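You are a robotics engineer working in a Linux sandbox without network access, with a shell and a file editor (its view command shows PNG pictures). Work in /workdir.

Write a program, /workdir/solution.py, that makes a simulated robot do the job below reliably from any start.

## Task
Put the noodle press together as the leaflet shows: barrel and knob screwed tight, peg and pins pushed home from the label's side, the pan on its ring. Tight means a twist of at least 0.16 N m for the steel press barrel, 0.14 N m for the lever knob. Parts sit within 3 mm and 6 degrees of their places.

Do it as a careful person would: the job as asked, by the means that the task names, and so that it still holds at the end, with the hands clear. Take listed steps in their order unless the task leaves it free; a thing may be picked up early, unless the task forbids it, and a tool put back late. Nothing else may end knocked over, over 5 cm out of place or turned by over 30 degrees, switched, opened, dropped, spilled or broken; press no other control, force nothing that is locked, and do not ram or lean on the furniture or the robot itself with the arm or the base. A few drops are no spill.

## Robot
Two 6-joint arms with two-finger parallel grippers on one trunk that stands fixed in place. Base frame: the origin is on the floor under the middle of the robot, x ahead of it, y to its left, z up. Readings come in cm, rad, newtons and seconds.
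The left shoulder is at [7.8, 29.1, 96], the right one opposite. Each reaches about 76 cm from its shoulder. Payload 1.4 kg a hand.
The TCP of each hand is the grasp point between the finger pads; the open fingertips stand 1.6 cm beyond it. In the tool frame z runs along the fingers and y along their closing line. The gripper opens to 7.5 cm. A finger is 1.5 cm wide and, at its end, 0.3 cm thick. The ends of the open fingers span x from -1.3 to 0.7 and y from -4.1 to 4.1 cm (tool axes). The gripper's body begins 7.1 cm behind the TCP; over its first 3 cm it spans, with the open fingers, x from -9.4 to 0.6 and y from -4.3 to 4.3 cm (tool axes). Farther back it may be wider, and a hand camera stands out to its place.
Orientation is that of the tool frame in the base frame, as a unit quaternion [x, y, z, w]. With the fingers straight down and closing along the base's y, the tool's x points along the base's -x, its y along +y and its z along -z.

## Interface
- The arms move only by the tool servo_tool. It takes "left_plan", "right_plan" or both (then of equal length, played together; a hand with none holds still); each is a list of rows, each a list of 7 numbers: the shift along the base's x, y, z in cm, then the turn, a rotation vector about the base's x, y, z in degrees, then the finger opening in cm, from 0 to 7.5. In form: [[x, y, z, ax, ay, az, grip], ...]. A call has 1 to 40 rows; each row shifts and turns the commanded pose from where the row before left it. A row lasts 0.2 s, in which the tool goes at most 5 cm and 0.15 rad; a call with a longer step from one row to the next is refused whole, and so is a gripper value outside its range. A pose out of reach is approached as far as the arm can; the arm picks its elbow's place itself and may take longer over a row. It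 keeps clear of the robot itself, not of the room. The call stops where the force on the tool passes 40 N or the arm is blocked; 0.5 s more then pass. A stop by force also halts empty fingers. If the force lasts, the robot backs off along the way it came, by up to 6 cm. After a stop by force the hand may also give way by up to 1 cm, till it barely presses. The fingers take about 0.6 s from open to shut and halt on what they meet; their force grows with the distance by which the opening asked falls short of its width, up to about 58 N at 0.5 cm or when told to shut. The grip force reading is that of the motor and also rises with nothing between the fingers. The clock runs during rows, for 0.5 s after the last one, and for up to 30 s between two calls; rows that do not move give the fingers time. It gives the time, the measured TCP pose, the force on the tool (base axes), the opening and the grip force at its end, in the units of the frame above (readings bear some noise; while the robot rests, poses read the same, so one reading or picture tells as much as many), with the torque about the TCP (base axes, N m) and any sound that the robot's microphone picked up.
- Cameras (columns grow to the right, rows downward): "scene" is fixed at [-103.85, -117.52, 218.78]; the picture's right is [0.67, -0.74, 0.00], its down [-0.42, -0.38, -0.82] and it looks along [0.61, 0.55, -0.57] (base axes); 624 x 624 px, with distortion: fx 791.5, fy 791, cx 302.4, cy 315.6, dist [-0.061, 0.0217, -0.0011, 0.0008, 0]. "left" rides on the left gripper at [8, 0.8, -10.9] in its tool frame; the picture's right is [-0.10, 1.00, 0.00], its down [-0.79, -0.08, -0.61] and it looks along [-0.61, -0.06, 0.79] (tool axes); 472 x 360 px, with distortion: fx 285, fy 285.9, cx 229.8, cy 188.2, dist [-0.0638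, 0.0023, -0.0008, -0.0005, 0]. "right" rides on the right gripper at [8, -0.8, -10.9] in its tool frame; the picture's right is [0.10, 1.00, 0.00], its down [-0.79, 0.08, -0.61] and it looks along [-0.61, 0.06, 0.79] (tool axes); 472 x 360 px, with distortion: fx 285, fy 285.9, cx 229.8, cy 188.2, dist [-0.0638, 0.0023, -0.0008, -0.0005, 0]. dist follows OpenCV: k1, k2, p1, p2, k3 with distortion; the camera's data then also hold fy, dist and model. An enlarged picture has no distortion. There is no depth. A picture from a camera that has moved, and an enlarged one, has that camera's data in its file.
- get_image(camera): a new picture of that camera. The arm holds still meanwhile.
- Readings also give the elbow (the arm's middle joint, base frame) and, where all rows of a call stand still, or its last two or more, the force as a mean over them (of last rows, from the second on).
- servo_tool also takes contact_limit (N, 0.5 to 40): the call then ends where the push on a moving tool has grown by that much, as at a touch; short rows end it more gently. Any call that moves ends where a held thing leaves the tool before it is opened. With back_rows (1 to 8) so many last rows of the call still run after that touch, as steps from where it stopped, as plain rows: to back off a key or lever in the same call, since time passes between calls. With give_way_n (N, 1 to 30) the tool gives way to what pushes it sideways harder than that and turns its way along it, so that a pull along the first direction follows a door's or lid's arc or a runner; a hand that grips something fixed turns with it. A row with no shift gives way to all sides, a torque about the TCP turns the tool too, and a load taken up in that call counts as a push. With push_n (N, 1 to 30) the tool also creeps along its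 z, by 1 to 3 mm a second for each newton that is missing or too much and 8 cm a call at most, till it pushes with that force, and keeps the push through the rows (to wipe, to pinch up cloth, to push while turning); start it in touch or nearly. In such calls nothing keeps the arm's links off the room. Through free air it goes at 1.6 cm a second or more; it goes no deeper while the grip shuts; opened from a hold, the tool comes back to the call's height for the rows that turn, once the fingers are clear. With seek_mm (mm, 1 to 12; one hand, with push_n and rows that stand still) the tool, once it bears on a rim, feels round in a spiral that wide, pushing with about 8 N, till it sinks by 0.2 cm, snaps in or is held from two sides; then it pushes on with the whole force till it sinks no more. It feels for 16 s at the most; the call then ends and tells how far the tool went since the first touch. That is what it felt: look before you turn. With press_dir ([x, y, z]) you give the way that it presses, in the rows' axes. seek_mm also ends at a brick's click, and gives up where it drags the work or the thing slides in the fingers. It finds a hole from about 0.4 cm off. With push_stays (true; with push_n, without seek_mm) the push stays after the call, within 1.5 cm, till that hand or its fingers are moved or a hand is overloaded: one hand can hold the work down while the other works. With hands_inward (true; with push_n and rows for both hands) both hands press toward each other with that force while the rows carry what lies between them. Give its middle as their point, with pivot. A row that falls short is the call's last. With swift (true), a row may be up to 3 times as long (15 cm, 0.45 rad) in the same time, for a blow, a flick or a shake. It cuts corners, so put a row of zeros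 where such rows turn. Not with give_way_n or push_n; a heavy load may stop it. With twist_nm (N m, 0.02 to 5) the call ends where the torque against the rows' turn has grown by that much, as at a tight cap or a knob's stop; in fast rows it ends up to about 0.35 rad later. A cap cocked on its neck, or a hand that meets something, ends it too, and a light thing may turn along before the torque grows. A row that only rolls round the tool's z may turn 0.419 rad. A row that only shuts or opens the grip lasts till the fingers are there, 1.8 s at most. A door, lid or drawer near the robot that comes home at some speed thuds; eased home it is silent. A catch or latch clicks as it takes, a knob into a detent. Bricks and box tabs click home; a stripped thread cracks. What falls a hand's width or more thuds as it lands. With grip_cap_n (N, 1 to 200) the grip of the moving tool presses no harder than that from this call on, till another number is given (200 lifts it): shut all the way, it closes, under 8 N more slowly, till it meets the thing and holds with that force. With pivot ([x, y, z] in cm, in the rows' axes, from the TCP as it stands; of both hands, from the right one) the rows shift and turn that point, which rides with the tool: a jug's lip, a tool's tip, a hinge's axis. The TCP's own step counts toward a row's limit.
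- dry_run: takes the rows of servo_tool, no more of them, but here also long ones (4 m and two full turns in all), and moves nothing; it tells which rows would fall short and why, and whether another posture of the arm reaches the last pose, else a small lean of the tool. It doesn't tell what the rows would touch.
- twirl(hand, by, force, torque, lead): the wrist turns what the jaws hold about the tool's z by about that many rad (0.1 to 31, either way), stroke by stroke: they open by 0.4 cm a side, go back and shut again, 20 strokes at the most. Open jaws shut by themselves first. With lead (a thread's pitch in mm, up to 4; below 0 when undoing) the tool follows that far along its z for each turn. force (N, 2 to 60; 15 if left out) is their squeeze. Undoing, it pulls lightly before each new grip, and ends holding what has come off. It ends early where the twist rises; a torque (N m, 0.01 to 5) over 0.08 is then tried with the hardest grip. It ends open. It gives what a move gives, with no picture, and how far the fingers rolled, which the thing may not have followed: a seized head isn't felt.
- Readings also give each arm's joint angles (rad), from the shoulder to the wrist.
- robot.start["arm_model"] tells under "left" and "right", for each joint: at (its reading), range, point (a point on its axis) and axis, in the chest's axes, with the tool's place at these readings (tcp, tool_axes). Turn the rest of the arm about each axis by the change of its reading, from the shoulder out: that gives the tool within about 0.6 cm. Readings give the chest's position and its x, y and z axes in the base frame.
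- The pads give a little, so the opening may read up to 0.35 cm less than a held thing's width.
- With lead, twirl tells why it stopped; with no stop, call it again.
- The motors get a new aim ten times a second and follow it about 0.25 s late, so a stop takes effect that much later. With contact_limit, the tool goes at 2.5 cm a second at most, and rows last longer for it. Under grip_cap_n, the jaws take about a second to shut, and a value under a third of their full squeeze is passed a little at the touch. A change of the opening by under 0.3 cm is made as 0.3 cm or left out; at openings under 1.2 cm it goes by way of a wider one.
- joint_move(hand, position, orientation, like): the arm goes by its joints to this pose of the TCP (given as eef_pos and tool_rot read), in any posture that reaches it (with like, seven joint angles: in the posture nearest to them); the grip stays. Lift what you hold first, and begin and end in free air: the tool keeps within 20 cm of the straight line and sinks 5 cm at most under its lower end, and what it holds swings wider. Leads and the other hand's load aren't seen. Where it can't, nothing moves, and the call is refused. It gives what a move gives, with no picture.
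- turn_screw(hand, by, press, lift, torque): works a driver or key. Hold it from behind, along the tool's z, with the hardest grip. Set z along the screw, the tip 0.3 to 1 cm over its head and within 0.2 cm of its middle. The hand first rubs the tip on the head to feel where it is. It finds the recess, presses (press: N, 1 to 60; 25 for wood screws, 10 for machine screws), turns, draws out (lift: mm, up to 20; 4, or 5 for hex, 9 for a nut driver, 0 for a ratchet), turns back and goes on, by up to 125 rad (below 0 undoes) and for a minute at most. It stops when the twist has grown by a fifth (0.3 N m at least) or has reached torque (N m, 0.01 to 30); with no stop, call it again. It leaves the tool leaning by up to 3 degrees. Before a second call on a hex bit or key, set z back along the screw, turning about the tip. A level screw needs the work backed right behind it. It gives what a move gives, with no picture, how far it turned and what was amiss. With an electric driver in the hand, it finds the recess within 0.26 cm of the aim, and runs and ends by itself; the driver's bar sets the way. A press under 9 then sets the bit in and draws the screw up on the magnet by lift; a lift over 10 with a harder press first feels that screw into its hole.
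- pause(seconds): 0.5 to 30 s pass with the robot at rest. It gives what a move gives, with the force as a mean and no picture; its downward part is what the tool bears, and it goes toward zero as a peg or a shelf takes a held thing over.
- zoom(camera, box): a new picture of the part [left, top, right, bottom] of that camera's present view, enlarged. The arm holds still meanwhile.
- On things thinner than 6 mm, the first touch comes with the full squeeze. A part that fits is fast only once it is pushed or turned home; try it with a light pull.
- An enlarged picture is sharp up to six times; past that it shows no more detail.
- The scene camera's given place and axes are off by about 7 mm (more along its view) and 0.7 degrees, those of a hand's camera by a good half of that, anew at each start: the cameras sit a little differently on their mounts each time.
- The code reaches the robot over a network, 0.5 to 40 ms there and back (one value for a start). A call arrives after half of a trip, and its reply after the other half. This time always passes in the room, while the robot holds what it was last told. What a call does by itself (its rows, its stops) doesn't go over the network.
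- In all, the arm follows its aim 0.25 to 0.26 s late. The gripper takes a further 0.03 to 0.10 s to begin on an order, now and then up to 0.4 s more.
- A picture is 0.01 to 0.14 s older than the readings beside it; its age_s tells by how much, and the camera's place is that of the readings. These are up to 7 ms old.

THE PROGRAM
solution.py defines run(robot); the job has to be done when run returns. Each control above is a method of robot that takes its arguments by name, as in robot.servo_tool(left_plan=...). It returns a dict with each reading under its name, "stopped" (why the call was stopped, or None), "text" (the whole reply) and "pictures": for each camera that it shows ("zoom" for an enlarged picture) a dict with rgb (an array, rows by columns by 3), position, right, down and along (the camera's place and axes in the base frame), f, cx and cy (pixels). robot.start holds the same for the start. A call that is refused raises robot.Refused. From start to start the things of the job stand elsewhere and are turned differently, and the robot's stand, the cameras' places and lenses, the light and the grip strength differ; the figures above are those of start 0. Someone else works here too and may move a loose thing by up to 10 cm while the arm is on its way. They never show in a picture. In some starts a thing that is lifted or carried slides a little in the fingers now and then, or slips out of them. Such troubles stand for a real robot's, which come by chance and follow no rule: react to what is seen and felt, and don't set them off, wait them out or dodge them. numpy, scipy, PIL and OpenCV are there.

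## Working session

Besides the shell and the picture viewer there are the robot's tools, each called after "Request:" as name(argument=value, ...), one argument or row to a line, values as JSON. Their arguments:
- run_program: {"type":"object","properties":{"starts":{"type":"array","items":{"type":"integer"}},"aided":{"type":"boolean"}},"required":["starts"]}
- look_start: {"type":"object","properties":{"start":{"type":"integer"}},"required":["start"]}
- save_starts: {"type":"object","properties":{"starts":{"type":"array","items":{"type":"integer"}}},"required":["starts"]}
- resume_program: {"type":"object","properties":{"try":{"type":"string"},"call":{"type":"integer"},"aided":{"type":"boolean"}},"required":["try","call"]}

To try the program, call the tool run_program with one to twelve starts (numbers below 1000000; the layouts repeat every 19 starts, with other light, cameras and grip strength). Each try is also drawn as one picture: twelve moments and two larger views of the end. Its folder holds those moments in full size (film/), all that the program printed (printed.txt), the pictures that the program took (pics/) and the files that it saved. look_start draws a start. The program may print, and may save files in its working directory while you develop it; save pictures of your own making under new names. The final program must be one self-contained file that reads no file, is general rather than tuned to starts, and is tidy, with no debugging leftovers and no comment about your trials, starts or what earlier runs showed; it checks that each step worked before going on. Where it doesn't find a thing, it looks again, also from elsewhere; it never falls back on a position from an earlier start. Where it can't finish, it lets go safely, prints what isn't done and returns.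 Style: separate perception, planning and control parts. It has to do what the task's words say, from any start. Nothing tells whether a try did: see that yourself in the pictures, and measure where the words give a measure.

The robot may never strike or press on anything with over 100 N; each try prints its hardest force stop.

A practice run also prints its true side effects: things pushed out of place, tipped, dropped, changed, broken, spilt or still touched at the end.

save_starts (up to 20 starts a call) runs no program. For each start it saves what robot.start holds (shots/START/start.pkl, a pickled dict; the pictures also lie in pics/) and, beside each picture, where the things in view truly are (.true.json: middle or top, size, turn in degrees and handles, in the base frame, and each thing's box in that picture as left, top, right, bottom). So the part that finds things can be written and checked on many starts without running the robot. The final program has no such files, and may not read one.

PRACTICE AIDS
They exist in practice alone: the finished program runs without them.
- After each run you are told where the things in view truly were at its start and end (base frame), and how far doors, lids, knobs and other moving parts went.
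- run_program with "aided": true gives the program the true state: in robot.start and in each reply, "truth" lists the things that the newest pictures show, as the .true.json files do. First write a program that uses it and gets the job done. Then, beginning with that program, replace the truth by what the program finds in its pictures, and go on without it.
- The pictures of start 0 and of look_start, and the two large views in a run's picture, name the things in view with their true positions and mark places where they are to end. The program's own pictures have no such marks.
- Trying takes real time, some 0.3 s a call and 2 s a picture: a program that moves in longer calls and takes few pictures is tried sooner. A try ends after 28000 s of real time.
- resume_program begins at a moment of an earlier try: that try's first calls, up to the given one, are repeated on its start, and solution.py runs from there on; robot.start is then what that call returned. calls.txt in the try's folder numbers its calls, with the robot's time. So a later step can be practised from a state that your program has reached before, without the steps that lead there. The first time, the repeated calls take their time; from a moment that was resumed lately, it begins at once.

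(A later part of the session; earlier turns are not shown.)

```bash
cd /workdir && sed -n 1,400p src/e_plan.py
```

```text
# ======================================================================================
# Planning 1: clearance and paths
# ======================================================================================

TRUNK = (Shape().box(-12, 17, -46, 46, 76, 86, edges=False).box(-8, 5, -6, 6, 60, 150, edges=False)
         .box(0, 12.5, 24, 36, 85, 97, edges=False).box(0, 12.5, -36, -24, 85, 97, edges=False)
         .box(-9, 12, -13, 13, 142, 162, edges=False))
FINE, FREE = 0.1, 2.0
ROOM = 0.07


class Stuck(Exception):
    """A step that did not work out."""


class Halted(Stuck):
    """A move that the robot ended early."""


class Space:
    """The clearance of one arm, and of what it carries, from everything else."""

    def __init__(self, arm, solids, other, width, load=None):
        self.hand, self.calibration, self.other, self.width = arm.hand, arm.calibration, other, width
        self.solids = [(shape, inv(pose), apply(pose, shape.middle), pad) for shape, pose, pad in solids]
        self.riding = hand_balls(width)
        self.riding[-len(HAND_BALLS):, 3] += 0.4
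        self.outer = len(self.riding) - 2
        if load is not None:
            self.riding = np.vstack([self.riding, np.c_[load, np.zeros(len(load))]])

    def joints(self, tools):
        return self.calibration.inverse(tools)

    def room(self, q):
        return joint_room(q - self.calibration.offsets.value)

    def gaps(self, q, bench=True):
        """The least gap for each set of joint angles; gaps over 4 cm count as 4."""
        flat = np.reshape(q, (-1, 6))
        gaps = [self._gaps(flat[i:i + 400], bench) for i in range(0, len(flat), 400)]
        return np.concatenate(gaps + [np.zeros(0)]).reshape(np.shape(q)[:-1])

    def _gaps(self, q, bench):
        centres, radii = self.calibration.balls(q, self.riding)
        riders = len(self.riding)
        own = norm(centres[:, self.outer:riders, None] - centres[:, None, riders + 3:]) - radii[riders + 3:]
        least = np.minimum((own - radii[self.outer:riders, None]).min((1, 2)) + 1.0, 4.0)
        centres, radii = centres[:, :-3], radii[:-3] + 0.8 * (np.arange(len(radii) - 3) >= riders)
        gaps = centres[..., 2] - radii - BENCH if bench else np.full(centres.shape[:2], 4.0)
        squares = (centres ** 2).sum(-1)
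        for shape, back, middle, pad in self.solids:
            near = squares - 2 * centres @ middle + middle @ middle < (shape.radius + radii + pad + 4) ** 2
            if near.any():
                found = shape.distance(apply(back, centres[near])) - radii[np.nonzero(near)[1]] - pad
                gaps[near] = np.minimum(gaps[near], found)
        if self.other is not None:
            balls, sizes = self.other
            apart = np.sqrt(np.maximum(squares[..., None] - 2 * centres @ balls.T + (balls ** 2).sum(1), 0))
            gaps = np.minimum(gaps, (apart - sizes).min(-1) - radii - 0.6)
        return np.minimum(gaps.min(1), least)


def straight(a, b, step=0.035):
    return np.linspace(a, b, 2 + int(np.abs(b - a).max() / step))


def find_path(space, start, goal, margin=FREE, tries=500):
    """Corner points of a free path in joint space: two trees grow till they meet."""
    ends = np.array([start, goal])
    end_gaps, end_room = space.gaps(ends) - 0.15, np.minimum(space.room(ends), 0.03) - 1e-6

    def free_part(a, b):
        q = straight(a, b)
        away = np.abs(q[:, None] - ends).max(-1)
        need = np.minimum((end_gaps + 7 * np.maximum(away - 0.04, 0)).min(1), margin)
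        bad = (space.gaps(q) < need) | (space.room(q) < end_room.min())
        return q[:bad.argmax()] if bad.any() else q

    def is_free(a, b):
        return len(free_part(a, b)) == len(straight(a, b))

    if not end_gaps[1] > -0.5:
        raise Stuck("no room for the %s arm" % space.hand)
    if is_free(start, goal):
        return [start, goal]
    random = np.random.default_rng(1)
    trees = [[[start]], [[goal]]]
    for tree, end in zip(trees, ends):
        tool = space.calibration.forward(end)
        for way in (Z, -tool[:3, 2], (Z - tool[:3, 2]) / 2):
            branch = [end]
            for q in space.joints(np.array([moved(tool, d * way) for d in (3, 6, 10, 14, 18)])):
                if np.isnan(q).any() or not is_free(branch[-1], q):
                    break
                branch = branch + [q]
                tree.append(branch)
    for i in range(tries):
        near, far = (tree[random.integers(len(tree))][-1] for tree in trees[::1 - 2 * (i % 2)])
        target = near + random.uniform(-0.2, 0.6) * (far - near)
        target = target + (0, -0.2, -0.1, 0.1, 0, 0) + random.normal(size=6) * (0.08 + 0.08 * (i // 2 % 7))
        target = np.clip(target, JOINT_LOW + 0.15, JOINT_HIGH - 0.15)
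        for tree in trees[::1 - 2 * (i % 2)]:
            branch = min(tree, key=lambda b: norm(b[-1] - target))
            part = free_part(branch[-1], target)
            if len(part) < 3:
                break
            target = part[-1]
            tree.append(branch + [target])
        if norm(trees[0][-1][-1] - trees[1][-1][-1]) < 1e-9:
            path = trees[0][-1] + trees[1][-1][-2::-1]
            for _ in range(2):
                dense = [start] + [q for a, b in zip(path, path[1:]) for q in np.linspace(a, b, 4)[1:]]
                path, at = [start], 0
                while at < len(dense) - 1:
                    at = next((k for k in range(len(dense) - 1, at + 1, -1) if is_free(dense[at], dense[k])), at + 1)
                    path.append(dense[at])
            return path
    raise Stuck("no free path for the %s arm" % space.hand)


def backed(tools, distance):
    return moved(tools, -distance * tools[..., :3, 2])


def bench_gaps(tools, width):
    """How far the hand stays above the bench."""
    balls = hand_balls(2.0)
    lowest = ((balls[:, :3] @ tools[..., 2, :3, None])[..., 0] - balls[:, 3]).min(-1)
    return tools[..., 2, 3] + lowest - np.abs(tools[..., 2, 1]) * (width - 2.0) / 2 - BENCH


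def way_costs(space, ways, leeway=0.0):
    """Costs of ways (n x k tool poses); infinite where one is out of reach or not clear.

    The first and the last pose need not be met closely, so they may lie nearer to the joints' ends."""
    q = space.joints(ways)
    room = (space.room(q) + np.r_[0.06, np.zeros(q.shape[1] - 2), 0.06]).min(1) + min(0.15 * leeway, 0.04)
    good = (room > ROOM) & (np.abs(np.diff(np.nan_to_num(q), axis=1)).max((1, 2), initial=0) < 0.9)
    good &= bench_gaps(ways, space.width).min(1) + leeway > FINE
    costs = np.full(len(ways), np.inf)
    gaps = space.gaps(q[good], False).min(1, initial=4.0) + leeway
    costs[good] = np.where(gaps > FINE, 0.5 / (np.maximum(gaps, 0) + 0.4) + 0.15 / np.minimum(room[good], 0.4), np.inf)
    return costs


# ======================================================================================
# Planning 2: grasps, and the ways of the parts into the press (in the stand's frame)
# ======================================================================================

def around(count):
    return [np.array([np.cos(a), np.sin(a), 0.0]) for a in np.arange(count) * np.pi / count]


# Holds: the point between the pads, the closing line, the width there, how far the fingers
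# may reach below that point, and a cost.
HOLDS = {
    "stand": [((-9.5, 0, 17.0), Y, 1.8, 9.0, 0.0), ((-9.72, 0, 17.0), X, 3.55, 9.0, 2.0)],
    "die": [((0, 0, z), u, 4.8, dip, cost) for u in around(6)[1::2] for z, dip, cost in ((1.4, 0.4, 0.5), (0.9, 0.6, 0.0))],
    "barrel": [((0, 0, 3.5), u, 4.58, 9.0, 0.0) for u in around(12)],
    "plunger": [((0, 0, 9.0), Y, 3.5, 9.0, 0.0)] + [((0, 0, z), u, 3.5, 9.0, 0.5) for u in around(8) for z in (4.0, 6.0)],
    "upright": [((0, 0, 16.0), Y, 1.6, 0.9, 0.3), ((0, 0, 14.0), Y, 1.6, 9.0, 0.0), ((0, 0, 10.0), Y, 1.6, 9.0, 0.2),
                ((0, 0, 13.6), X, 4.0, 9.0, 0.3), ((0, 0, 10.0), X, 4.0, 9.0, 0.5)],
    "lever": [((x, 0, 1.4), Y, 1.8, 1.0, cost) for x, cost in ((-1.2, 0.0), (-3.3, 0.2), (-5.0, 0.7), (4.0, 1.0))],
    "head": [((0, 0, 1.0), X, 4.2, 0.7, 0.0)] + [((0, y, 1.0), X, 4.2, 0.7, 0.6) for y in (-2.0, 2.0)],
    "knob": [((0, 0, 2.4), u, 3.2, 9.0, 0.0) for u in around(12)],
    "pan": [((0, y, 3.3), X, 1.6, 1.0, cost) for y, cost in ((-7.0, 0.0), (-8.5, 0.3), (-10.0, 0.8))],
    "pin": [((0, y, 0), X, 1.6, 0.55, cost) for y, cost in ((-1.1, 0.0), (-1.6, 0.2))],
    "peg": [((0, y, 0), X, 1.6, 0.55, cost) for y, cost in ((-1.1, 0.0), (-1.6, 0.2))],
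}

# Holds that only serve to move a part on the bench.
MAKESHIFTS = {
    "die": [((0, 0, 0.85), u, 5.45, 9.0, 2.0) for u in around(6)[::2]],
    "barrel": [((0, 0, 2.5), u, 4.58, 9.0, 2.0) for u in around(12)],
    "lever": [((x, 0, 1.3), Z, 2.6, 0.3, 2.0) for x in (-1.2, -3.3)],
    "head": [((0, 0, 1.45), Y, 1.7, 0.45, 2.0)],
    "pan": [(4.95 * side * u + 3.2 * Z, u, 0.6, 9.0, 3.0) for u in around(6) for side in (1, -1)],
}
PRESS_POINTS = {"lever": [(10.0, 0, 1.65), (-12.5, 0, 2.6)], "pan": [(0, -6.5, 4.0)], "head": [(0, 1.8, 1.0), (0, -1.8, 1.0)]}


def goal_poses(kind, pose):
    """The ways to put a part down. An upset one may go on its side first; the lever may tip back by itself."""
    poses = rest_poses(kind) + [resting(kind, (0, side, -1)) for side in (0.5, -0.5) if kind == "lever"]
    like = SYMMETRY[kind][::len(SYMMETRY[kind]) // 8 + 1]
    halfway = [p @ turned for p in poses[1:] for turned in like if pose[2, 2] < min(p[2, 2] + 0.1, 0.8)]
    return poses[:1] + sorted(halfway, key=lambda p: -p[2, 2])


class Grasps:
    """All grasps of a kind of part: tool poses in its frame, widths and costs.

    Bold grasps are more finely spaced, and on narrow holds the hand may lean sideways."""

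    def __init__(self, kind, down, bold):
        found, bottom = [], (np.vstack(SHAPES[kind].hulls) @ down).max()
        for (point, closing, width, dip, cost), tilt, side in itertools.product(
                HOLDS[kind] + MAKESHIFTS.get(kind, []), np.arange(-180, 180, 10 / 3 if bold else 10) * DEG, (1, -1)):
            z = turn(closing, tilt)[:3, :3] @ -Z
            axes = np.array([np.cross(side * closing, z), side * closing, z]).T
            low = down @ axes
            if low[2] > -0.1 and abs(low[1]) < 0.2:
                middle, corner = np.array([0, 0, 0.4]), np.array([0.8 * np.clip(3 * low[0], -1, 1), 0, 1.6])
                excess = 0.8 * abs(low[0]) + 1.2 * low[2] - min(dip, bottom - down @ point - 0.25)
                contact = middle + (corner - middle) * max(excess, 0) / max((corner - middle) @ low, 0.1)
                pose = frame(axes, -axes @ contact)
                balls = hand_balls(width)[-len(HAND_BALLS) if width < 1 else 0:]
                centres = apply(shift(*point) @ pose, balls[:, :3] - np.reshape((0, 1.5, 3), (3, 1, 1)) * Z)
                if (SHAPES[kind].distance(centres) - balls[:, 3]).min() > -0.2:
                    for lean in (0, -10, 10, -20, 20)[:1 + 2 * bold * ((1 < width < 2) + (kind in DRIVEN))]:
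                        leaning = shift(*point) @ turn(unit(np.cross(closing, down)), lean * DEG) @ pose
                        found.append((leaning, width, cost + 0.5 * (1 - low[2]) + 0.1 * abs(lean)))
        self.poses, self.widths, self.costs = (np.array([grasp[i] for grasp in found]) for i in range(3))
        self.poses = self.poses.reshape(-1, 4, 4)


def opening(width):
    return min(width + 2.2, 7.5)


SYMMETRY = {"die": turns(Z, 6), "barrel": turns(Z, 24), "knob": turns(Z, 24), "plunger": turns(Z, 2),
            "upright": turns(Z, 2), "head": turns(Z, 2), "pin": turns(Y, 12), "peg": turns(Y, 12),
            "lever": turns(Z, 1), "pan": turns(Z, 1)}


class Step:
    """A part's way into the press: it waits at the first pose, hovers, enters, and ends at the last.

    The guides are the parts that it enters; an opener is a stage of the way that comes before.
    It meets the rim with a lean (degrees) about the stand's length.
    At the end it is pressed firm (N) and shifted snug (cm), then the fingers part by the opening."""

    def __init__(self, name, kind, seat, entry, guides=(), hover=0.5, aside=(0, 0, 0), tip=(0, 0, 0), opener=None,
                 lean=0.0, firm=4.0, snug=(0, 0, 0), opening=0.9, tolerance=0.26):
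        self.name, self.kind, self.guides, self.tip, self.hover = name, kind, guides, np.array(tip, float), hover
        self.firm, self.snug, self.opening, self.tolerance = firm, np.array(snug, float), opening, tolerance
        self.middle = np.zeros(3) if kind in DRIVEN else SHAPES[kind].middle * (0, 0, 1)
        self.seat, self.depth = shift(*seat), norm(entry)
        self.inward = -np.array(entry) / self.depth
        self.way = np.array([moved(self.seat, offset) for offset in
                             (entry - 2.2 * self.inward + aside, entry - hover * self.inward, np.divide(entry, 2), 0.0)])
        self.way[:2] = self.way[:2] @ shift(0, 0.015 * lean, 0) @ turn(X, -lean * DEG)
        self.stages = [opener, self] if opener else [self]
        self.route = np.concatenate([opener.way[:3], self.way[1:]]) if opener else self.way

    def liking(self, grasps):
        """Extra costs of grasps for this step."""
        fit = (grasps.costs < 2) & ((grasps.poses[:, 2, 2] < -0.999) | (self.kind not in SCREWED))
        return np.where(fit, 0.0, np.inf) + (self.kind in DRIVEN) * 1.5 * (1 - grasps.poses[:, 1, 2])


SCREWED, DRIVEN = ("barrel", "knob"), ("peg", "pin")
UPRIGHTS = ["first upright", "second upright"]
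STEPS = [
    Step("die", "die", (4, 0, 10.6), (0, 0, 0.8)),
    Step("barrel", "barrel", (4, 0, 12.3), (0, 0, 0.8), hover=1.0),
    Step("plunger", "plunger", (4, 0, 10.9), (0, 0, 6.4)),
    Step("first upright", "upright", (-9.5, 1.8, 8.4), (0, 0, 3.0), aside=(0, 1.8, -0.7), lean=2.0),
    Step("second upright", "upright", (-9.5, -1.8, 8.4), (0, 0, 3.0), aside=(0, -1.8, -0.7), lean=-2.0),
    Step("peg", "peg", (-9.5, -4.0, 9.9), (0, -8.4, 0), tip=(0, 8.4, 0)),
    Step("lever", "lever", (3.25, 0, 18.4), (0, 0, 2.6), ["plunger"], tip=(0.75, 0, 0), snug=(-0.25, 0, 0),
         opener=Step("lever's end", "lever", (3.25, 0, 22.0), (0, 0, 3.4), UPRIGHTS, tip=(-12.4, 0, 0), firm=0)),
    Step("pivot pin", "pin", (-9.5, -2.6, 19.7), (0, -5.6, 0), ["second upright"], tip=(0, 5.6, 0)),
    Step("fork pin", "pin", (4.0, -1.75, 19.7), (0, -5.6, 0), ["plunger"], tip=(0, 5.6, 0)),
    Step("head block", "head", (-9.5, 0, 23.4), (0, 0, 2.0), UPRIGHTS),
    Step("knob", "knob", (15.7, 0, 20.0), (0, 0, 1.0), ["lever"], hover=1.0),
    Step("pan", "pan", (4, 0, 1.5), (0, 0, 0.1), hover=0.7, aside=(0, -11.0, -1.5), firm=0, opening=3.0, tolerance=0.19),
]

# Where the other hand backs the press against a peg or pin: the face's y, the fingers' opening
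# and the turns of their closing line about the pin, from upright, in degrees.
BACKINGS = {"peg": (4.0, 2.4, np.arange(0, 360, 15)), "pivot pin": (2.6, 2.4, np.arange(0, 360, 15)),
            "fork pin": (0.9, 4.6, (75, 90, 105, 255, 270, 285))}


# ======================================================================================
# Planning 3: views, transfers and the moving of the stand
# ======================================================================================

WORK_POSE = np.array([42.0, 24.0, -160 * DEG])
PARKED = np.array([-0.95, 0.0, 1.65, 1.3, 1.57, 0.0])


def bench_ways(tools):
    """Tool poses of a pick from the bench: waiting, nearing, gripping, lifted."""
    return np.stack([backed(tools, 5.5), backed(tools, 2.5), tools, moved(tools, 3.5 * Z)], -3)


def basis(first, hint):
    first = first / norm(first)[:, None]
    second = np.cross(first, hint)
    second /= norm(second)[:, None]
    return np.stack([first, second, np.cross(first, second)], -1)


def footprint_gaps(places, points):
    """Distances from points to the stand's base for rows of (x, y, yaw)."""
    d = points[None, :, :2] - places[:, None, :2]
    c, s = np.cos(places[:, 2:]), np.sin(places[:, 2:])
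    local = np.stack([d[..., 0] * c + d[..., 1] * s, d[..., 1] * c - d[..., 0] * s], -1)
    return norm(np.maximum(np.abs(local) - (15, 7.5), 0))


def place_of(pose):
    return np.r_[pose[:2, 3], yaw_of(pose)]


def bench_poses(places):
    poses = np.tile(np.eye(4), (len(places), 1, 1))
    c, s = np.cos(places[:, 2]), np.sin(places[:, 2])
    poses[:, 0, 0], poses[:, 0, 1], poses[:, 1, 0], poses[:, 1, 1] = c, -s, s, c
    poses[:, :2, 3], poses[:, 2, 3] = places[:, :2], BENCH
    return poses


def sliding_wrenches(poses, points):
    """The forces (N), and torques (N m) about the given points, that slide the stand through its poses."""
    feet = np.array([apply(pose, at_height(oblong(-15, 15, -7.5, 7.5), 0)) for pose in poses])
    forces = 1.0 * unit(np.gradient(feet, axis=0) * (1, 1, 0) + 1e-9)
    return np.hstack([forces.sum(1), np.cross(feet - points[:, None], forces).sum(1) * (0, 0, 0.01)])


class Transfer:
    """Which arm takes a part and how; spot is set where it only goes to another place on the bench."""

    def __init__(self, body, arm, grasp, width, cost, spot=None):
        self.body, self.arm, self.grasp, self.width, self.cost, self.spot = body, arm, grasp, width, cost, spot


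class Planner:
    def __init__(self, room, arms):
        self.room, self.arms = room, arms
        self.random = np.random.default_rng(0)
        self.known_grasps = {}
        self.unrest = 0.0

    def partner(self, arm):
        return self.arms[HANDS[1 - HANDS.index(arm.hand)]]

    def space(self, arm, width, but=(), other=None, load=False, unseen=True):
        """The other arm is taken to be at the given joint angles; if there are none, parked."""
        partner = self.partner(arm)
        riding = hand_balls(partner.width)
        if partner.held:
            skin = apply(partner.held.local(), partner.held.shape.skin)
            riding = np.vstack([riding, np.c_[skin, np.full(len(skin), 0.5)]])
        centres, radii = partner.calibration.balls(np.reshape(PARKED if other is None else other, (-1, 6)), riding)
        balls = centres.reshape(-1, 3), np.tile(radii, len(centres))
        carried = apply(arm.held.local(), arm.held.shape.skin) if load and arm.held else None
        unknown = [(UNSEEN, np.eye(4), 0.0)] if self.room.missing and unseen else []
        return Space(arm, self.room.solids(but) + [(TRUNK, np.eye(4), 0.0)] + unknown, balls, width, carried)

    def path(self, arm, goal, other):
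        """A path with as wide a berth as can be had; a load gets more, as it may slide in the fingers."""
        space = self.space(arm, max(arm.width, arm.grip), other=other, load=True)
        for margin in (3.5, FREE) if arm.held else (FREE,):
            try:
                return find_path(space, arm.joints(), goal, margin, tries=120)
            except Stuck:
                pass
        return find_path(space, arm.joints(), goal, margin=1.2)

    def view(self, arm, points, distances=(15, 30), shun=(), but=(), other=None, lowest=12, roam=False):
        """Joint angles from which the arm's camera sees the points, across the shunned directions."""
        n, target = 8000, points.mean(0)
        rise, side = self.random.uniform(lowest, 80, n) * DEG, self.random.uniform(0, 2 * np.pi, n)
        out = np.c_[np.cos(rise) * np.cos(side), np.cos(rise) * np.sin(side), np.sin(rise)]
        distance = self.random.uniform(*distances, n)
        bearing = self.random.uniform((-0.25, -0.36, 1), (0.25, -0.2, 1), (n, 3))
        cameras = np.tile(np.eye(4), (n, 1, 1))
        cameras[:, :3, :3] = basis(-out, self.random.normal(size=(n, 3))) @ np.swapaxes(basis(bearing, X), 1, 2)
        cameras[:, :3, 3] = target + distance[:, None] * out
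        space = self.space(arm, arm.width, other=other)
        q = space.joints(cameras @ inv(arm.camera))
        costs = distance / 30 + 0.25 * np.abs(q - arm.joints()).max(1) + sum(1.5 * (out @ u) ** 2 for u in shun)
        if roam:
            costs -= 0.6 * np.minimum(np.abs(q - arm.joints())[:, 3:], 1.3).sum(1)
        order = np.flatnonzero(space.room(q) > 0.1)
        solids = [(b.shape, b.pose()) for b in self.room.bodies if b not in but and not isinstance(b.carrier, Arm)]
        partner = self.partner(arm)
        screens = [partner.calibration.balls(at, hand_balls(partner.width)) for at in ([PARKED] if other is None else other[:2])]
        for point in points:
            eyes = cameras[order, :3, 3] + 1.2 * self.random.normal(size=(3, len(order), 3))
            costs[order] += 6 / len(points) * hidden_from(point, eyes.reshape(-1, 3), solids, screens).reshape(3, -1).mean(0)
        order = order[np.argsort(costs[order])]
        for batch in np.array_split(order, len(order) // 100 + 1):
            free = batch[space.gaps(q[batch]) > FREE + 0.4]
            if len(free):
                return q[free[0]]
        raise Stuck("no view for the %s camera" % arm.hand)

    def survey(self, arm, points, count):
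        """Joint angles of views that together show points on the bench from several sides."""
        space = self.space(arm, 0)
        q = self.random.uniform((-0.7, -0.6, 0.6, -1.3, 0.6, -1.7), (1.2, 1.0, 2.3, 1.4, 2.5, 1.7), (40000, 6))
        cameras = arm.calibration.forward(q) @ arm.camera
        q = q[(cameras[:, 2, 2] < -0.6) & (cameras[:, 2, 3] > BENCH + 24) & (cameras[:, 2, 3] < BENCH + 52)][:2500]
```

```bash
cd /workdir && sed -n 400,720p src/e_plan.py; cat dev/exp1.py
```

```text
        q = q[(cameras[:, 2, 2] < -0.6) & (cameras[:, 2, 3] > BENCH + 24) & (cameras[:, 2, 3] < BENCH + 52)][:2500]
        q = q[space.gaps(q) > FREE + 0.4][:700]
        cameras = arm.calibration.forward(q) @ arm.camera
        rays = points - cameras[:, None, :3, 3]
        ranges = norm(rays)
        rays /= ranges[..., None]
        u, v, w = np.moveaxis(rays @ cameras[:, :3, :3], -1, 0)
        worth = (np.abs(u) < 0.74 * w) & (v > -0.58 * w) & (v < 0.3 * w) & (np.abs(u) > 0.7 * (v + 0.16 * w))
        worth = worth * np.clip(45 / ranges, 0, 1) ** 2 * np.clip(-2.5 * rays[..., 2] - 0.9, 0, 1)
        chosen, novelty = [], np.ones(worth.shape)
        for _ in range(count):
            i = (worth * novelty).sum(1).argmax()
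            novelty *= 1 - worth[i] * (0.45 + 0.55 * np.exp(-norm(rays - rays[i]) ** 2 / 0.15))
            chosen.append(q[i])
        tour = [arm.joints()]
        while chosen:
            tour.append(chosen.pop(int(norm(np.array(chosen) - tour[-1]).argmin())))
        return tour[1:]

    def grasps(self, kind, pose, bold=False):
        down = np.round(-pose[2, :3] * 4) / 4
        key = (kind, bold, *down)
        if key not in self.known_grasps:
            self.known_grasps[key] = Grasps(kind, -Z if down[2] < -0.9 else -pose[2, :3], bold)
        return self.known_grasps[key]

    def costs(self, arm, ways, widths, but=(), snug=False, leeway=0.0):
        """Costs of ways for open fingers; snug fingers are open by just enough to let go."""
        costs = np.full(len(ways), np.inf)
        for width in set(widths):
            space = self.space(arm, width + 0.7 if snug else opening(width), but)
            costs[widths == width] = way_costs(space, ways[widths == width], leeway=leeway)
        return costs

    def pick_costs(self, arm, body, grasps, leeway=0.0):
        costs = grasps.costs + self.unrest * self.random.random(len(grasps.costs))
        return costs + self.costs(arm, bench_ways(body.pose() @ grasps.poses), grasps.widths, [body], leeway=leeway)

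    def seat_costs(self, arm, step, body, poses, widths, stand, leeway=0.0):
        """Costs of taking a part into the press, for each grasp and each of the part's like turns."""
        held = (SYMMETRY[step.kind][None] @ poses[:, None]).reshape(-1, 4, 4)
        ways = (stand @ step.route)[None] @ held[:, None]
        ways = np.concatenate([ways, backed(ways[:, -1:], 3.5)], 1)
        costs = self.costs(arm, ways, np.repeat(widths, len(SYMMETRY[step.kind])), [body], True, leeway)
        if step.kind in SCREWED:
            costs += np.nan_to_num(2 - SIDE[arm.hand] * arm.calibration.inverse(ways[:, 1])[:, 5])
        return costs.reshape(len(poses), -1)

    def roll_range(self, arm, tool, width, but):
        """How far the tool can roll back and on about its own z."""
        angles, space = np.arange(-45, 46) * 0.1, self.space(arm, width, but)
        q = space.joints(np.array([tool @ turn(Z, a) for a in angles]))
        good = space.room(q) > 0.1
        good[good] = space.gaps(q[good]) > FINE
        good[1:] &= np.abs(np.diff(np.nan_to_num(q), axis=0)).max(1) < 0.5
        return -0.1 * np.cumprod(good[44::-1]).sum(), 0.1 * np.cumprod(good[46:]).sum()

    def backing(self, arm, step, other):
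        """A tool pose with the fingertips on the far face, either side of a pin, and their point of touch."""
        stand, options = self.room.stand.pose(), []
        face, width, spins = BACKINGS[step.name]
        far = shift(step.seat[0, 3], face, step.seat[2, 3])
        for spin, tilt in itertools.product(np.array(spins) * DEG, np.arange(-50, 51, 10) * DEG):
            touch = np.array([0.8 * np.clip(-6 * tilt, -1, 1), 0, 1.6])
            options.append((stand @ far @ turn(Y, spin) @ turn(X, np.pi / 2) @ turn(Y, tilt) @ shift(*-touch), touch))
        tools, inward = np.array([tool for tool, _ in options]), stand[:3, :3] @ step.inward
        space = self.space(arm, width, other=other)
        costs = way_costs(space, np.stack([moved(tools, d * inward) for d in (4.0, 0.7, 2.0)], 1))
        pusher = apply(self.partner(arm).calibration.forward(other[-1]), HAND_BALLS[:, :3])
        for i in np.flatnonzero(np.isfinite(costs)):
            levers = jacobian(arm.hand, space.joints(tools[i]), options[i][1])[:3].T @ inward
            costs[i] += 0.1 * norm(levers[3:]) + 10 / (norm(apply(tools[i], HAND_BALLS[:, :3])[:, None] - pusher).min() - 3)
        if not np.isfinite(costs.min()):
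            raise Stuck("no room to back the press")
        return options[costs.argmin()]

    def direct(self, body, step):
        """The best way to take a part from where it lies straight into the press, or None."""
        best, grasps = None, self.grasps(body.kind, body.pose())
        for arm in self.arms.values():
            costs = self.pick_costs(arm, body, grasps) + step.liking(grasps)
            few = np.argsort(costs)[:min(np.isfinite(costs).sum(), 1200 // len(SYMMETRY[step.kind]))]
            if len(few):
                costs = costs[few] + self.seat_costs(arm, step, body, grasps.poses[few], grasps.widths[few],
                                                     self.room.stand.pose()).min(1)
                i = few[costs.argmin()]
                if costs.min() < (best.cost if best else np.inf):
                    best = Transfer(body, arm, grasps.poses[i], grasps.widths[i], costs.min())
        return best

    def mending(self, body, step):
        """The best grasp of a part that is in the press."""
        grasps, options = self.grasps(body.kind, np.eye(4)), []
        costs = grasps.costs + step.liking(grasps) + self.unrest * self.random.random(len(grasps.costs))
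        few = np.flatnonzero(np.isfinite(costs))
        for arm in self.arms.values():
            found = costs[few, None] + self.seat_costs(arm, step, body, grasps.poses[few], grasps.widths[few], self.room.stand.pose())
            i, k = np.unravel_index(found.argmin(), found.shape)
            options.append(Transfer(body, arm, SYMMETRY[body.kind][k] @ grasps.poses[few[i]], grasps.widths[few[i]], found.min()))
        best = min(options, key=lambda t: t.cost)
        if np.isinf(best.cost):
            raise Stuck("no way to take the %s again" % step.name)
        return best

    def blockers(self, body):
        """The loose parts that lie in the way of the best grasp of a part."""
        grasps = self.grasps(body.kind, body.pose(), bold=True)
        near = [b for b in self.room.loose() if b is not body and norm(b.middle() - body.middle()) < 18 + b.shape.radius]
        ways, options = bench_ways(body.pose() @ grasps.poses), []
        for arm in self.arms.values():
            costs = grasps.costs + self.costs(arm, ways, grasps.widths, [body] + near)
            few = np.argsort(costs)[:min(np.isfinite(costs).sum(), 60)]
            hits = {b: np.isinf(self.costs(arm, ways[few], grasps.widths[few], [body] + [o for o in near if o is not b]))
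                    for b in near}
            for k, i in enumerate(few):
                blocking = [b for b in near if hits[b][k]]
                options.append((costs[i] + 3 * len(blocking), blocking))
        return min(options, key=lambda o: o[0], default=(0, []))[1]

    def spots(self, body, rest, keep_out, shunned):
        """Free poses for a part on the bench, and a cost for each."""
        places = np.c_[self.random.choice(self.room.bench, 3500), self.random.uniform(-np.pi, np.pi, 3500)]
        poses = bench_poses(places) @ shift(*-apply(rest, body.shape.middle)[:2], 0) @ rest
        skin = body.shape.skin[np.unique(np.round(apply(rest, body.shape.skin)[:, :2] / 1.5), axis=0, return_index=True)[1]]
        points = skin @ np.swapaxes(poses[:, :3, :3], 1, 2) + poses[:, None, :3, 3]
        taken = [apply(b.pose(), b.shape.skin)[:, :2] for b in self.room.bodies if b is not body]
        gaps = cKDTree(np.vstack(taken + [self.room.off_bench])).query(points[..., :2], distance_upper_bound=8)[0].min(1)
        good = np.flatnonzero(gaps > 2.8)
        room = footprint_gaps(keep_out, points[good].reshape(-1, 3)).min(0).reshape(len(good), -1).min(1, initial=9)
        for other in shunned:
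            room[norm(points[good, :, :2] - other.middle()[:2]).min(1, initial=99) < 12] = 0
        good, room = good[room > 3.0], room[room > 3.0]
        return poses[good], 3 / np.minimum(gaps[good], 8) + 3 / room

    def relay(self, body, step, keep_out, shunned=(), leeway=0.0):
        """The best way to put a part down elsewhere, so that it can go on from there, or None."""
        transfers = (self.relay_as(body, rest, step, keep_out, shunned, leeway) for rest in goal_poses(body.kind, body.pose()))
        return next(filter(None, transfers), None)

    def relay_as(self, body, rest, step, keep_out, shunned, leeway):
        spots, spot_costs = self.spots(body, rest, keep_out, shunned)
        if not len(spots):
            return None

        def prospects(arm, poses, widths, costs, leeway):
            costs = np.where(bench_gaps(spots[0] @ poses, widths + 2.2) + leeway > FINE, costs, np.inf)
            few = np.argsort(costs)[:min(np.isfinite(costs).sum(), 40)]
            space = self.space(arm, 0)
            room = space.room(space.joints(bench_ways(spots[:, None] @ poses[few])[..., (0, 2, 3), :, :]))
            room = (room + (0.06, 0, 0.06)).min(-1)
            rough = np.where(room > ROOM, costs[few] + 0.15 / np.clip(room, ROOM, 0.4), np.inf)
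            return arm, poses[few], widths[few], costs[few], leeway, rough

        def checked(planner, arms, spot):
            options = [(np.inf, None, None, None)]
            for arm, poses, widths, costs, leeway, rough in arms:
                top = np.argsort(rough[spot])[:min(np.isfinite(rough[spot]).sum(), 8)]
                found = planner.costs(arm, bench_ways(spots[spot] @ poses[top]), widths[top], [body], leeway=leeway)
                options += [(cost, arm, poses[i], widths[i]) for cost, i in zip(costs[top] + found, top)]
            return min(options, key=lambda o: o[0])

        arms = self.arms.values()
        if isinstance(body.carrier, Arm):
            puts = [prospects(body.carrier, inv(body.local())[None], np.array([body.carrier.held_width]), np.zeros(1), 0.6)]
        else:
            now = self.grasps(body.kind, body.pose(), leeway > 0)
            puts = [prospects(a, now.poses, now.widths, self.pick_costs(a, body, now, leeway), leeway) for a in arms]
        if not any(np.isfinite(p[-1]).any() for p in puts):
            return None
        later, future = self.grasps(body.kind, rest), self.future(step, self.room.loose())
        righting = np.where(bench_gaps(shift(0, 0, BENCH) @ rest_poses(body.kind)[0] @ later.poses, 2.0) > FINE, later.costs, np.inf)
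        takes = [prospects(a, later.poses, later.widths, self.work_costs(a, step) if rest[2, 2] > 0.88 else righting, 0.0)
                 for a in arms]
        put, take = (np.min([p[-1].min(1, initial=np.inf) for p in side], 0) for side in (puts, takes))
        idle = 30 + norm(spots[:, :2, 3] - (38, 10)) / 4
        rough, best = spot_costs + put + np.minimum(take, idle), None
        for spot in np.argsort(rough)[:min(np.isfinite(rough).sum(), 60)]:
            if best and best.cost < rough[spot] + 0.4:
                break
            cost, arm, grasp, width = checked(self, puts, spot)
            cost += spot_costs[spot] + min(checked(future, takes, spot)[0], idle[spot])
            if cost < (best.cost if best else np.inf):
                best = Transfer(body, arm, grasp, width, cost, spots[spot])
        return best

    def slide(self, body):
        """An arm, its tool's poses and its point of touch to draw a low part nearer with the fingertips."""
        pose = body.pose()
        if body.kind not in PRESS_POINTS or pose[2, 2] < 0.9:
            return None
        skin, tips = apply(pose, body.shape.skin)[:, :2], hand_balls(0.0)
        others = [apply(b.pose(), b.shape.skin)[:, :2] for b in self.room.bodies if b is not body]
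        taken, options = cKDTree(np.vstack(others)), []
        for arm, top in itertools.product(self.arms.values(), apply(pose, PRESS_POINTS[body.kind])):
            bearing, space = np.arctan2(*(top - arm_base(arm.hand))[1::-1]), self.space(arm, 0, [body])
            tools = np.array([turn(Z, bearing + yaw * DEG) @ turn(Y, (180 - tilt) * DEG) @ turn(Z, roll * DEG)
                              for yaw in (-15, 0, 15) for tilt in range(10, 71, 5) for roll in (0, -20, 20, -45, 45, -90, 90)])
            touches = np.clip(-3 * tools[:, 2, :3], -1, 1) * (0.75, 0.3, 0) + 1.6 * Z
            tools[:, :3, 3] = top - (tools[:, :3, :3] @ touches[..., None])[..., 0]
            clear = [(body.shape.distance(apply(inv(pose) @ tool, tips[:, :3])) - tips[:, 3]).min() > -0.15 for tool in tools]
            for aside, length in itertools.product(range(-60, 61, 20), (4, 7, 10, 13)):
                pull = -length * turn(Z, bearing + aside * DEG)[:3, 0]
                gap = taken.query(skin + np.linspace(0.2, 1, 8)[:, None, None] * pull[:2])[0].min()
                ways = np.stack([moved(tools, d) for d in (3 * Z, 0 * Z, pull / 2, pull, pull + 3 * Z)], 1)
                costs = way_costs(space, ways) + 2 * tools[:, 2, 2] + 3 / (min(gap, 3) + 0.2) - 0.3 * length * np.cos(aside * DEG)
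                costs = np.where(clear, costs, np.inf)
                options.append((costs.min(), arm, ways[costs.argmin()], touches[costs.argmin()]))
        best = min(options, key=lambda o: o[0])
        return best[1:] if np.isfinite(best[0]) else None

    def work_pose(self):
        """Where the stand will be for the steps to come."""
        return self.room.stand.pose() if self.stand_is_placed() else on_bench(*WORK_POSE)

    def stand_is_placed(self):
        off, slack = place_of(self.room.stand.pose()) - WORK_POSE, 2 if self.room.seated else 1
        return UPRIGHTS[0] in self.room.seated or norm(off[:2]) < 2 * slack and abs(wrap(off[2])) < 6 * DEG * slack

    def future(self, step, parts=()):
        """A planner for the time of a step: the press as it will then stand, the fixtures and some loose parts."""
        room, stand = Room(), self.work_pose()
        earlier = [(s.kind, stand @ s.seat) for s in STEPS[:STEPS.index(step)]]
        room.obstacles = self.room.obstacles + [(SHAPES[kind], pose, 0.0) for kind, pose in [("stand", stand)] + earlier]
        room.bodies, room.missing = [b for b in self.room.bodies if b.kind in FIXTURES or b in parts], []
        return Planner(room, self.arms)

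    def work_costs(self, arm, step):
        """What each grasp will cost at the press."""
        grasps = self.grasps(step.kind, np.eye(4))
        costs = grasps.costs + step.liking(grasps)
        few = np.flatnonzero(np.isfinite(costs))
        costs[few] += self.future(step).seat_costs(arm, step, None, grasps.poses[few], grasps.widths[few],
                                                   self.work_pose()).min(1)
        return costs

    def shadowed(self):
        """The parts that can be taken now but will be out of reach behind the press."""
        found = []
        for body in self.room.loose():
            future = self.future([s for s in STEPS if s.kind == body.kind][-1])
            grasps = self.grasps(body.kind, body.pose())
            now, later = (sum(np.isfinite(p.pick_costs(arm, body, grasps)).sum() for arm in self.arms.values())
                          for p in (self, future))
            found += [body] * bool(now and later < min(now, 2))
        return found

    def strokes(self, places, first_only=False):
        """Split a route of the stand into stretches, each within reach of one grasp."""
        grasps = self.grasps("stand", np.eye(4))
        balls = hand_balls(6.0)
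        usable = [i for i, grasp in enumerate(grasps.poses) if grasp[2, 2] < -0.6 and all(
            (b.shape.distance(apply(inv(b.local()) @ grasp, balls[:, :3])) > balls[:, 3] + 1).all()
            for b in self.room.seated.values())]
        tools = bench_poses(places)[:, None] @ grasps.poses[usable]
        options = []
        for arm in self.arms.values():
            space = self.space(arm, 0)
            q = space.joints(tools)
            fits = space.room(q) > 0.13
            ends = fits & (space.room(space.joints(backed(tools, 5.5))) > ROOM)
            options += [(arm, i, fits[:, k], ends[:, k]) for k, i in enumerate(usable) if ends[:, k].any()]
        strokes, at = [], 0
        while at < len(places) - 1:
            reach = []
            for arm, i, fits, ends in options:
                run = np.flatnonzero(np.cumprod(fits[at:]) * ends[at:] * ends[at])
                run = run[run <= 7] if grasps.widths[i] > 3 else run
                if len(run) and run[-1] > 0:
                    reach.append((run[-1] - 6 * grasps.costs[i], at + run[-1], arm, i))
            for _, end, arm, i in sorted(reach, key=lambda r: -r[0]):
                way = bench_poses(places[at:end + 1]) @ grasps.poses[i]
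                way = np.concatenate([backed(way[:1], 5.5), way, backed(way[-1:], 5.5)])
                press = [self.room.stand, *self.room.seated.values()]
                space = self.space(arm, opening(grasps.widths[i]), press + self.room.loose() * (not first_only))
                if space.gaps(space.joints(way)).min() > 0.8:
                    strokes.append((Transfer(self.room.stand, arm, grasps.poses[i], grasps.widths[i], 0), places[at:end + 1]))
                    break
            else:
                return None
            at = len(places) if first_only else end
        return strokes

    def stand_route(self):
        """The cheapest route of the stand to its working pose, and the parts that lie in its way."""
        start = place_of(self.room.stand.pose())
        fixed = np.vstack([np.zeros((0, 2))] + [apply(b.pose(), b.shape.skin)[:, :2]
                                                for b in self.room.bodies if b.kind in FIXTURES])
        edge = cKDTree(self.room.off_bench)
        fixed = fixed[norm(fixed - (46, 22)) < 38]
        fixed = fixed[np.unique(np.round(fixed / 1.5), axis=0, return_index=True)[1]]
        parts = {b: apply(b.pose(), b.shape.skin[::3]) for b in self.room.loose()}
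        berth = min(2.0, footprint_gaps(start[None], fixed).min(initial=9) - 0.3)
        swing = wrap(WORK_POSE[2] - start[2])
        routes = []
        for _ in range(400):
            end = np.r_[WORK_POSE[:2], start[2] + (swing if self.random.random() < 0.8 else swing - np.sign(swing) * 2 * np.pi)]
            shares = np.sort(self.random.uniform(-0.3, 1.3, (2, 3)).clip(0, 1), 0)
            aside = np.r_[self.random.normal(size=2) * self.random.uniform(0, 7), 0]
            corners = np.vstack([start, start + shares * (end - start) + aside, end])
            lengths = norm(np.diff(corners, axis=0) * (1, 1, 15))
            places = np.vstack([start] + [np.linspace(a, b, 2 + int(n / 1.5))[1:]
                                          for a, b, n in zip(corners, corners[1:], lengths)])
            if footprint_gaps(places, fixed).min(initial=9) > berth and edge.query(places[:, :2])[0].min() > 10:
                gaps = {b: footprint_gaps(places, points).min(1) for b, points in parts.items()}
                blocking = [b for b, g in gaps.items() if g.min() < min(2.5 + (b.kind == "upright"), g[0] - 0.2)]
                routes.append((len(blocking) + lengths.sum() / 25, places, blocking))
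        best = None
        for cost, places, blocking in sorted(routes, key=lambda r: r[0])[:40]:
            if best is None or cost + 0.7 < best[0]:
                strokes = self.strokes(places)
                if strokes and (best is None or cost + 0.7 * len(strokes) < best[0]):
                    best = cost + 0.7 * len(strokes), places, blocking
        if best is None:
            raise Stuck("no route for the stand")
        return best[1:]
def run(robot):
    robot=Spy(robot); job=None
    try:
        if robot.start['time']>0: job=auto_restore(robot); upgrade(job)
        else:
            job=Job(robot); job.persist(job.take_stock)
            say([(b.kind,place_of(b.pose()).round(2)) for b in job.room.bodies],job.room.missing)
            checkpoint(job,'cal')
        if not job.room.seated: job.persist(job.place_stand); checkpoint(job,'stand')
        for step in STEPS[len(job.done):]: job.persist(job.install,step); checkpoint(job,step.name)
    except Exception as e: say(traceback.format_exc()); print(repr(e))
    try:
        if len(job.done)==12: last_look(job)
        job.stand_back()
    except Exception as e: say(traceback.format_exc()); print(repr(e))
    print('END',DEV['calls'],len(job.done))
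def last_look(job):
    arm=job.arms['left']; job.park(job.arms['right']); arm.grip=0.0
    job.go(arm,job.planner.view(arm,apply(job.room.stand.pose(),[(2,-4,12),(4,-5,4),(15,0,22)]),(42,55),[job.room.stand.pose()[:3,0],Z],lowest=15)); snap(job,'end',['left'])
def upgrade(job):
    if not hasattr(job,'done'): job.done=[s for s in STEPS if s.name in job.room.seated]
    job.planner.unrest=0.0
    if not hasattr(job,'sights'):
        job.sights,job.focus,job.fast=[],None,False
    for a in job.arms.values():
        if not hasattr(a,'doubt'): a.doubt=2.0; a.bias=np.zeros(6)
```

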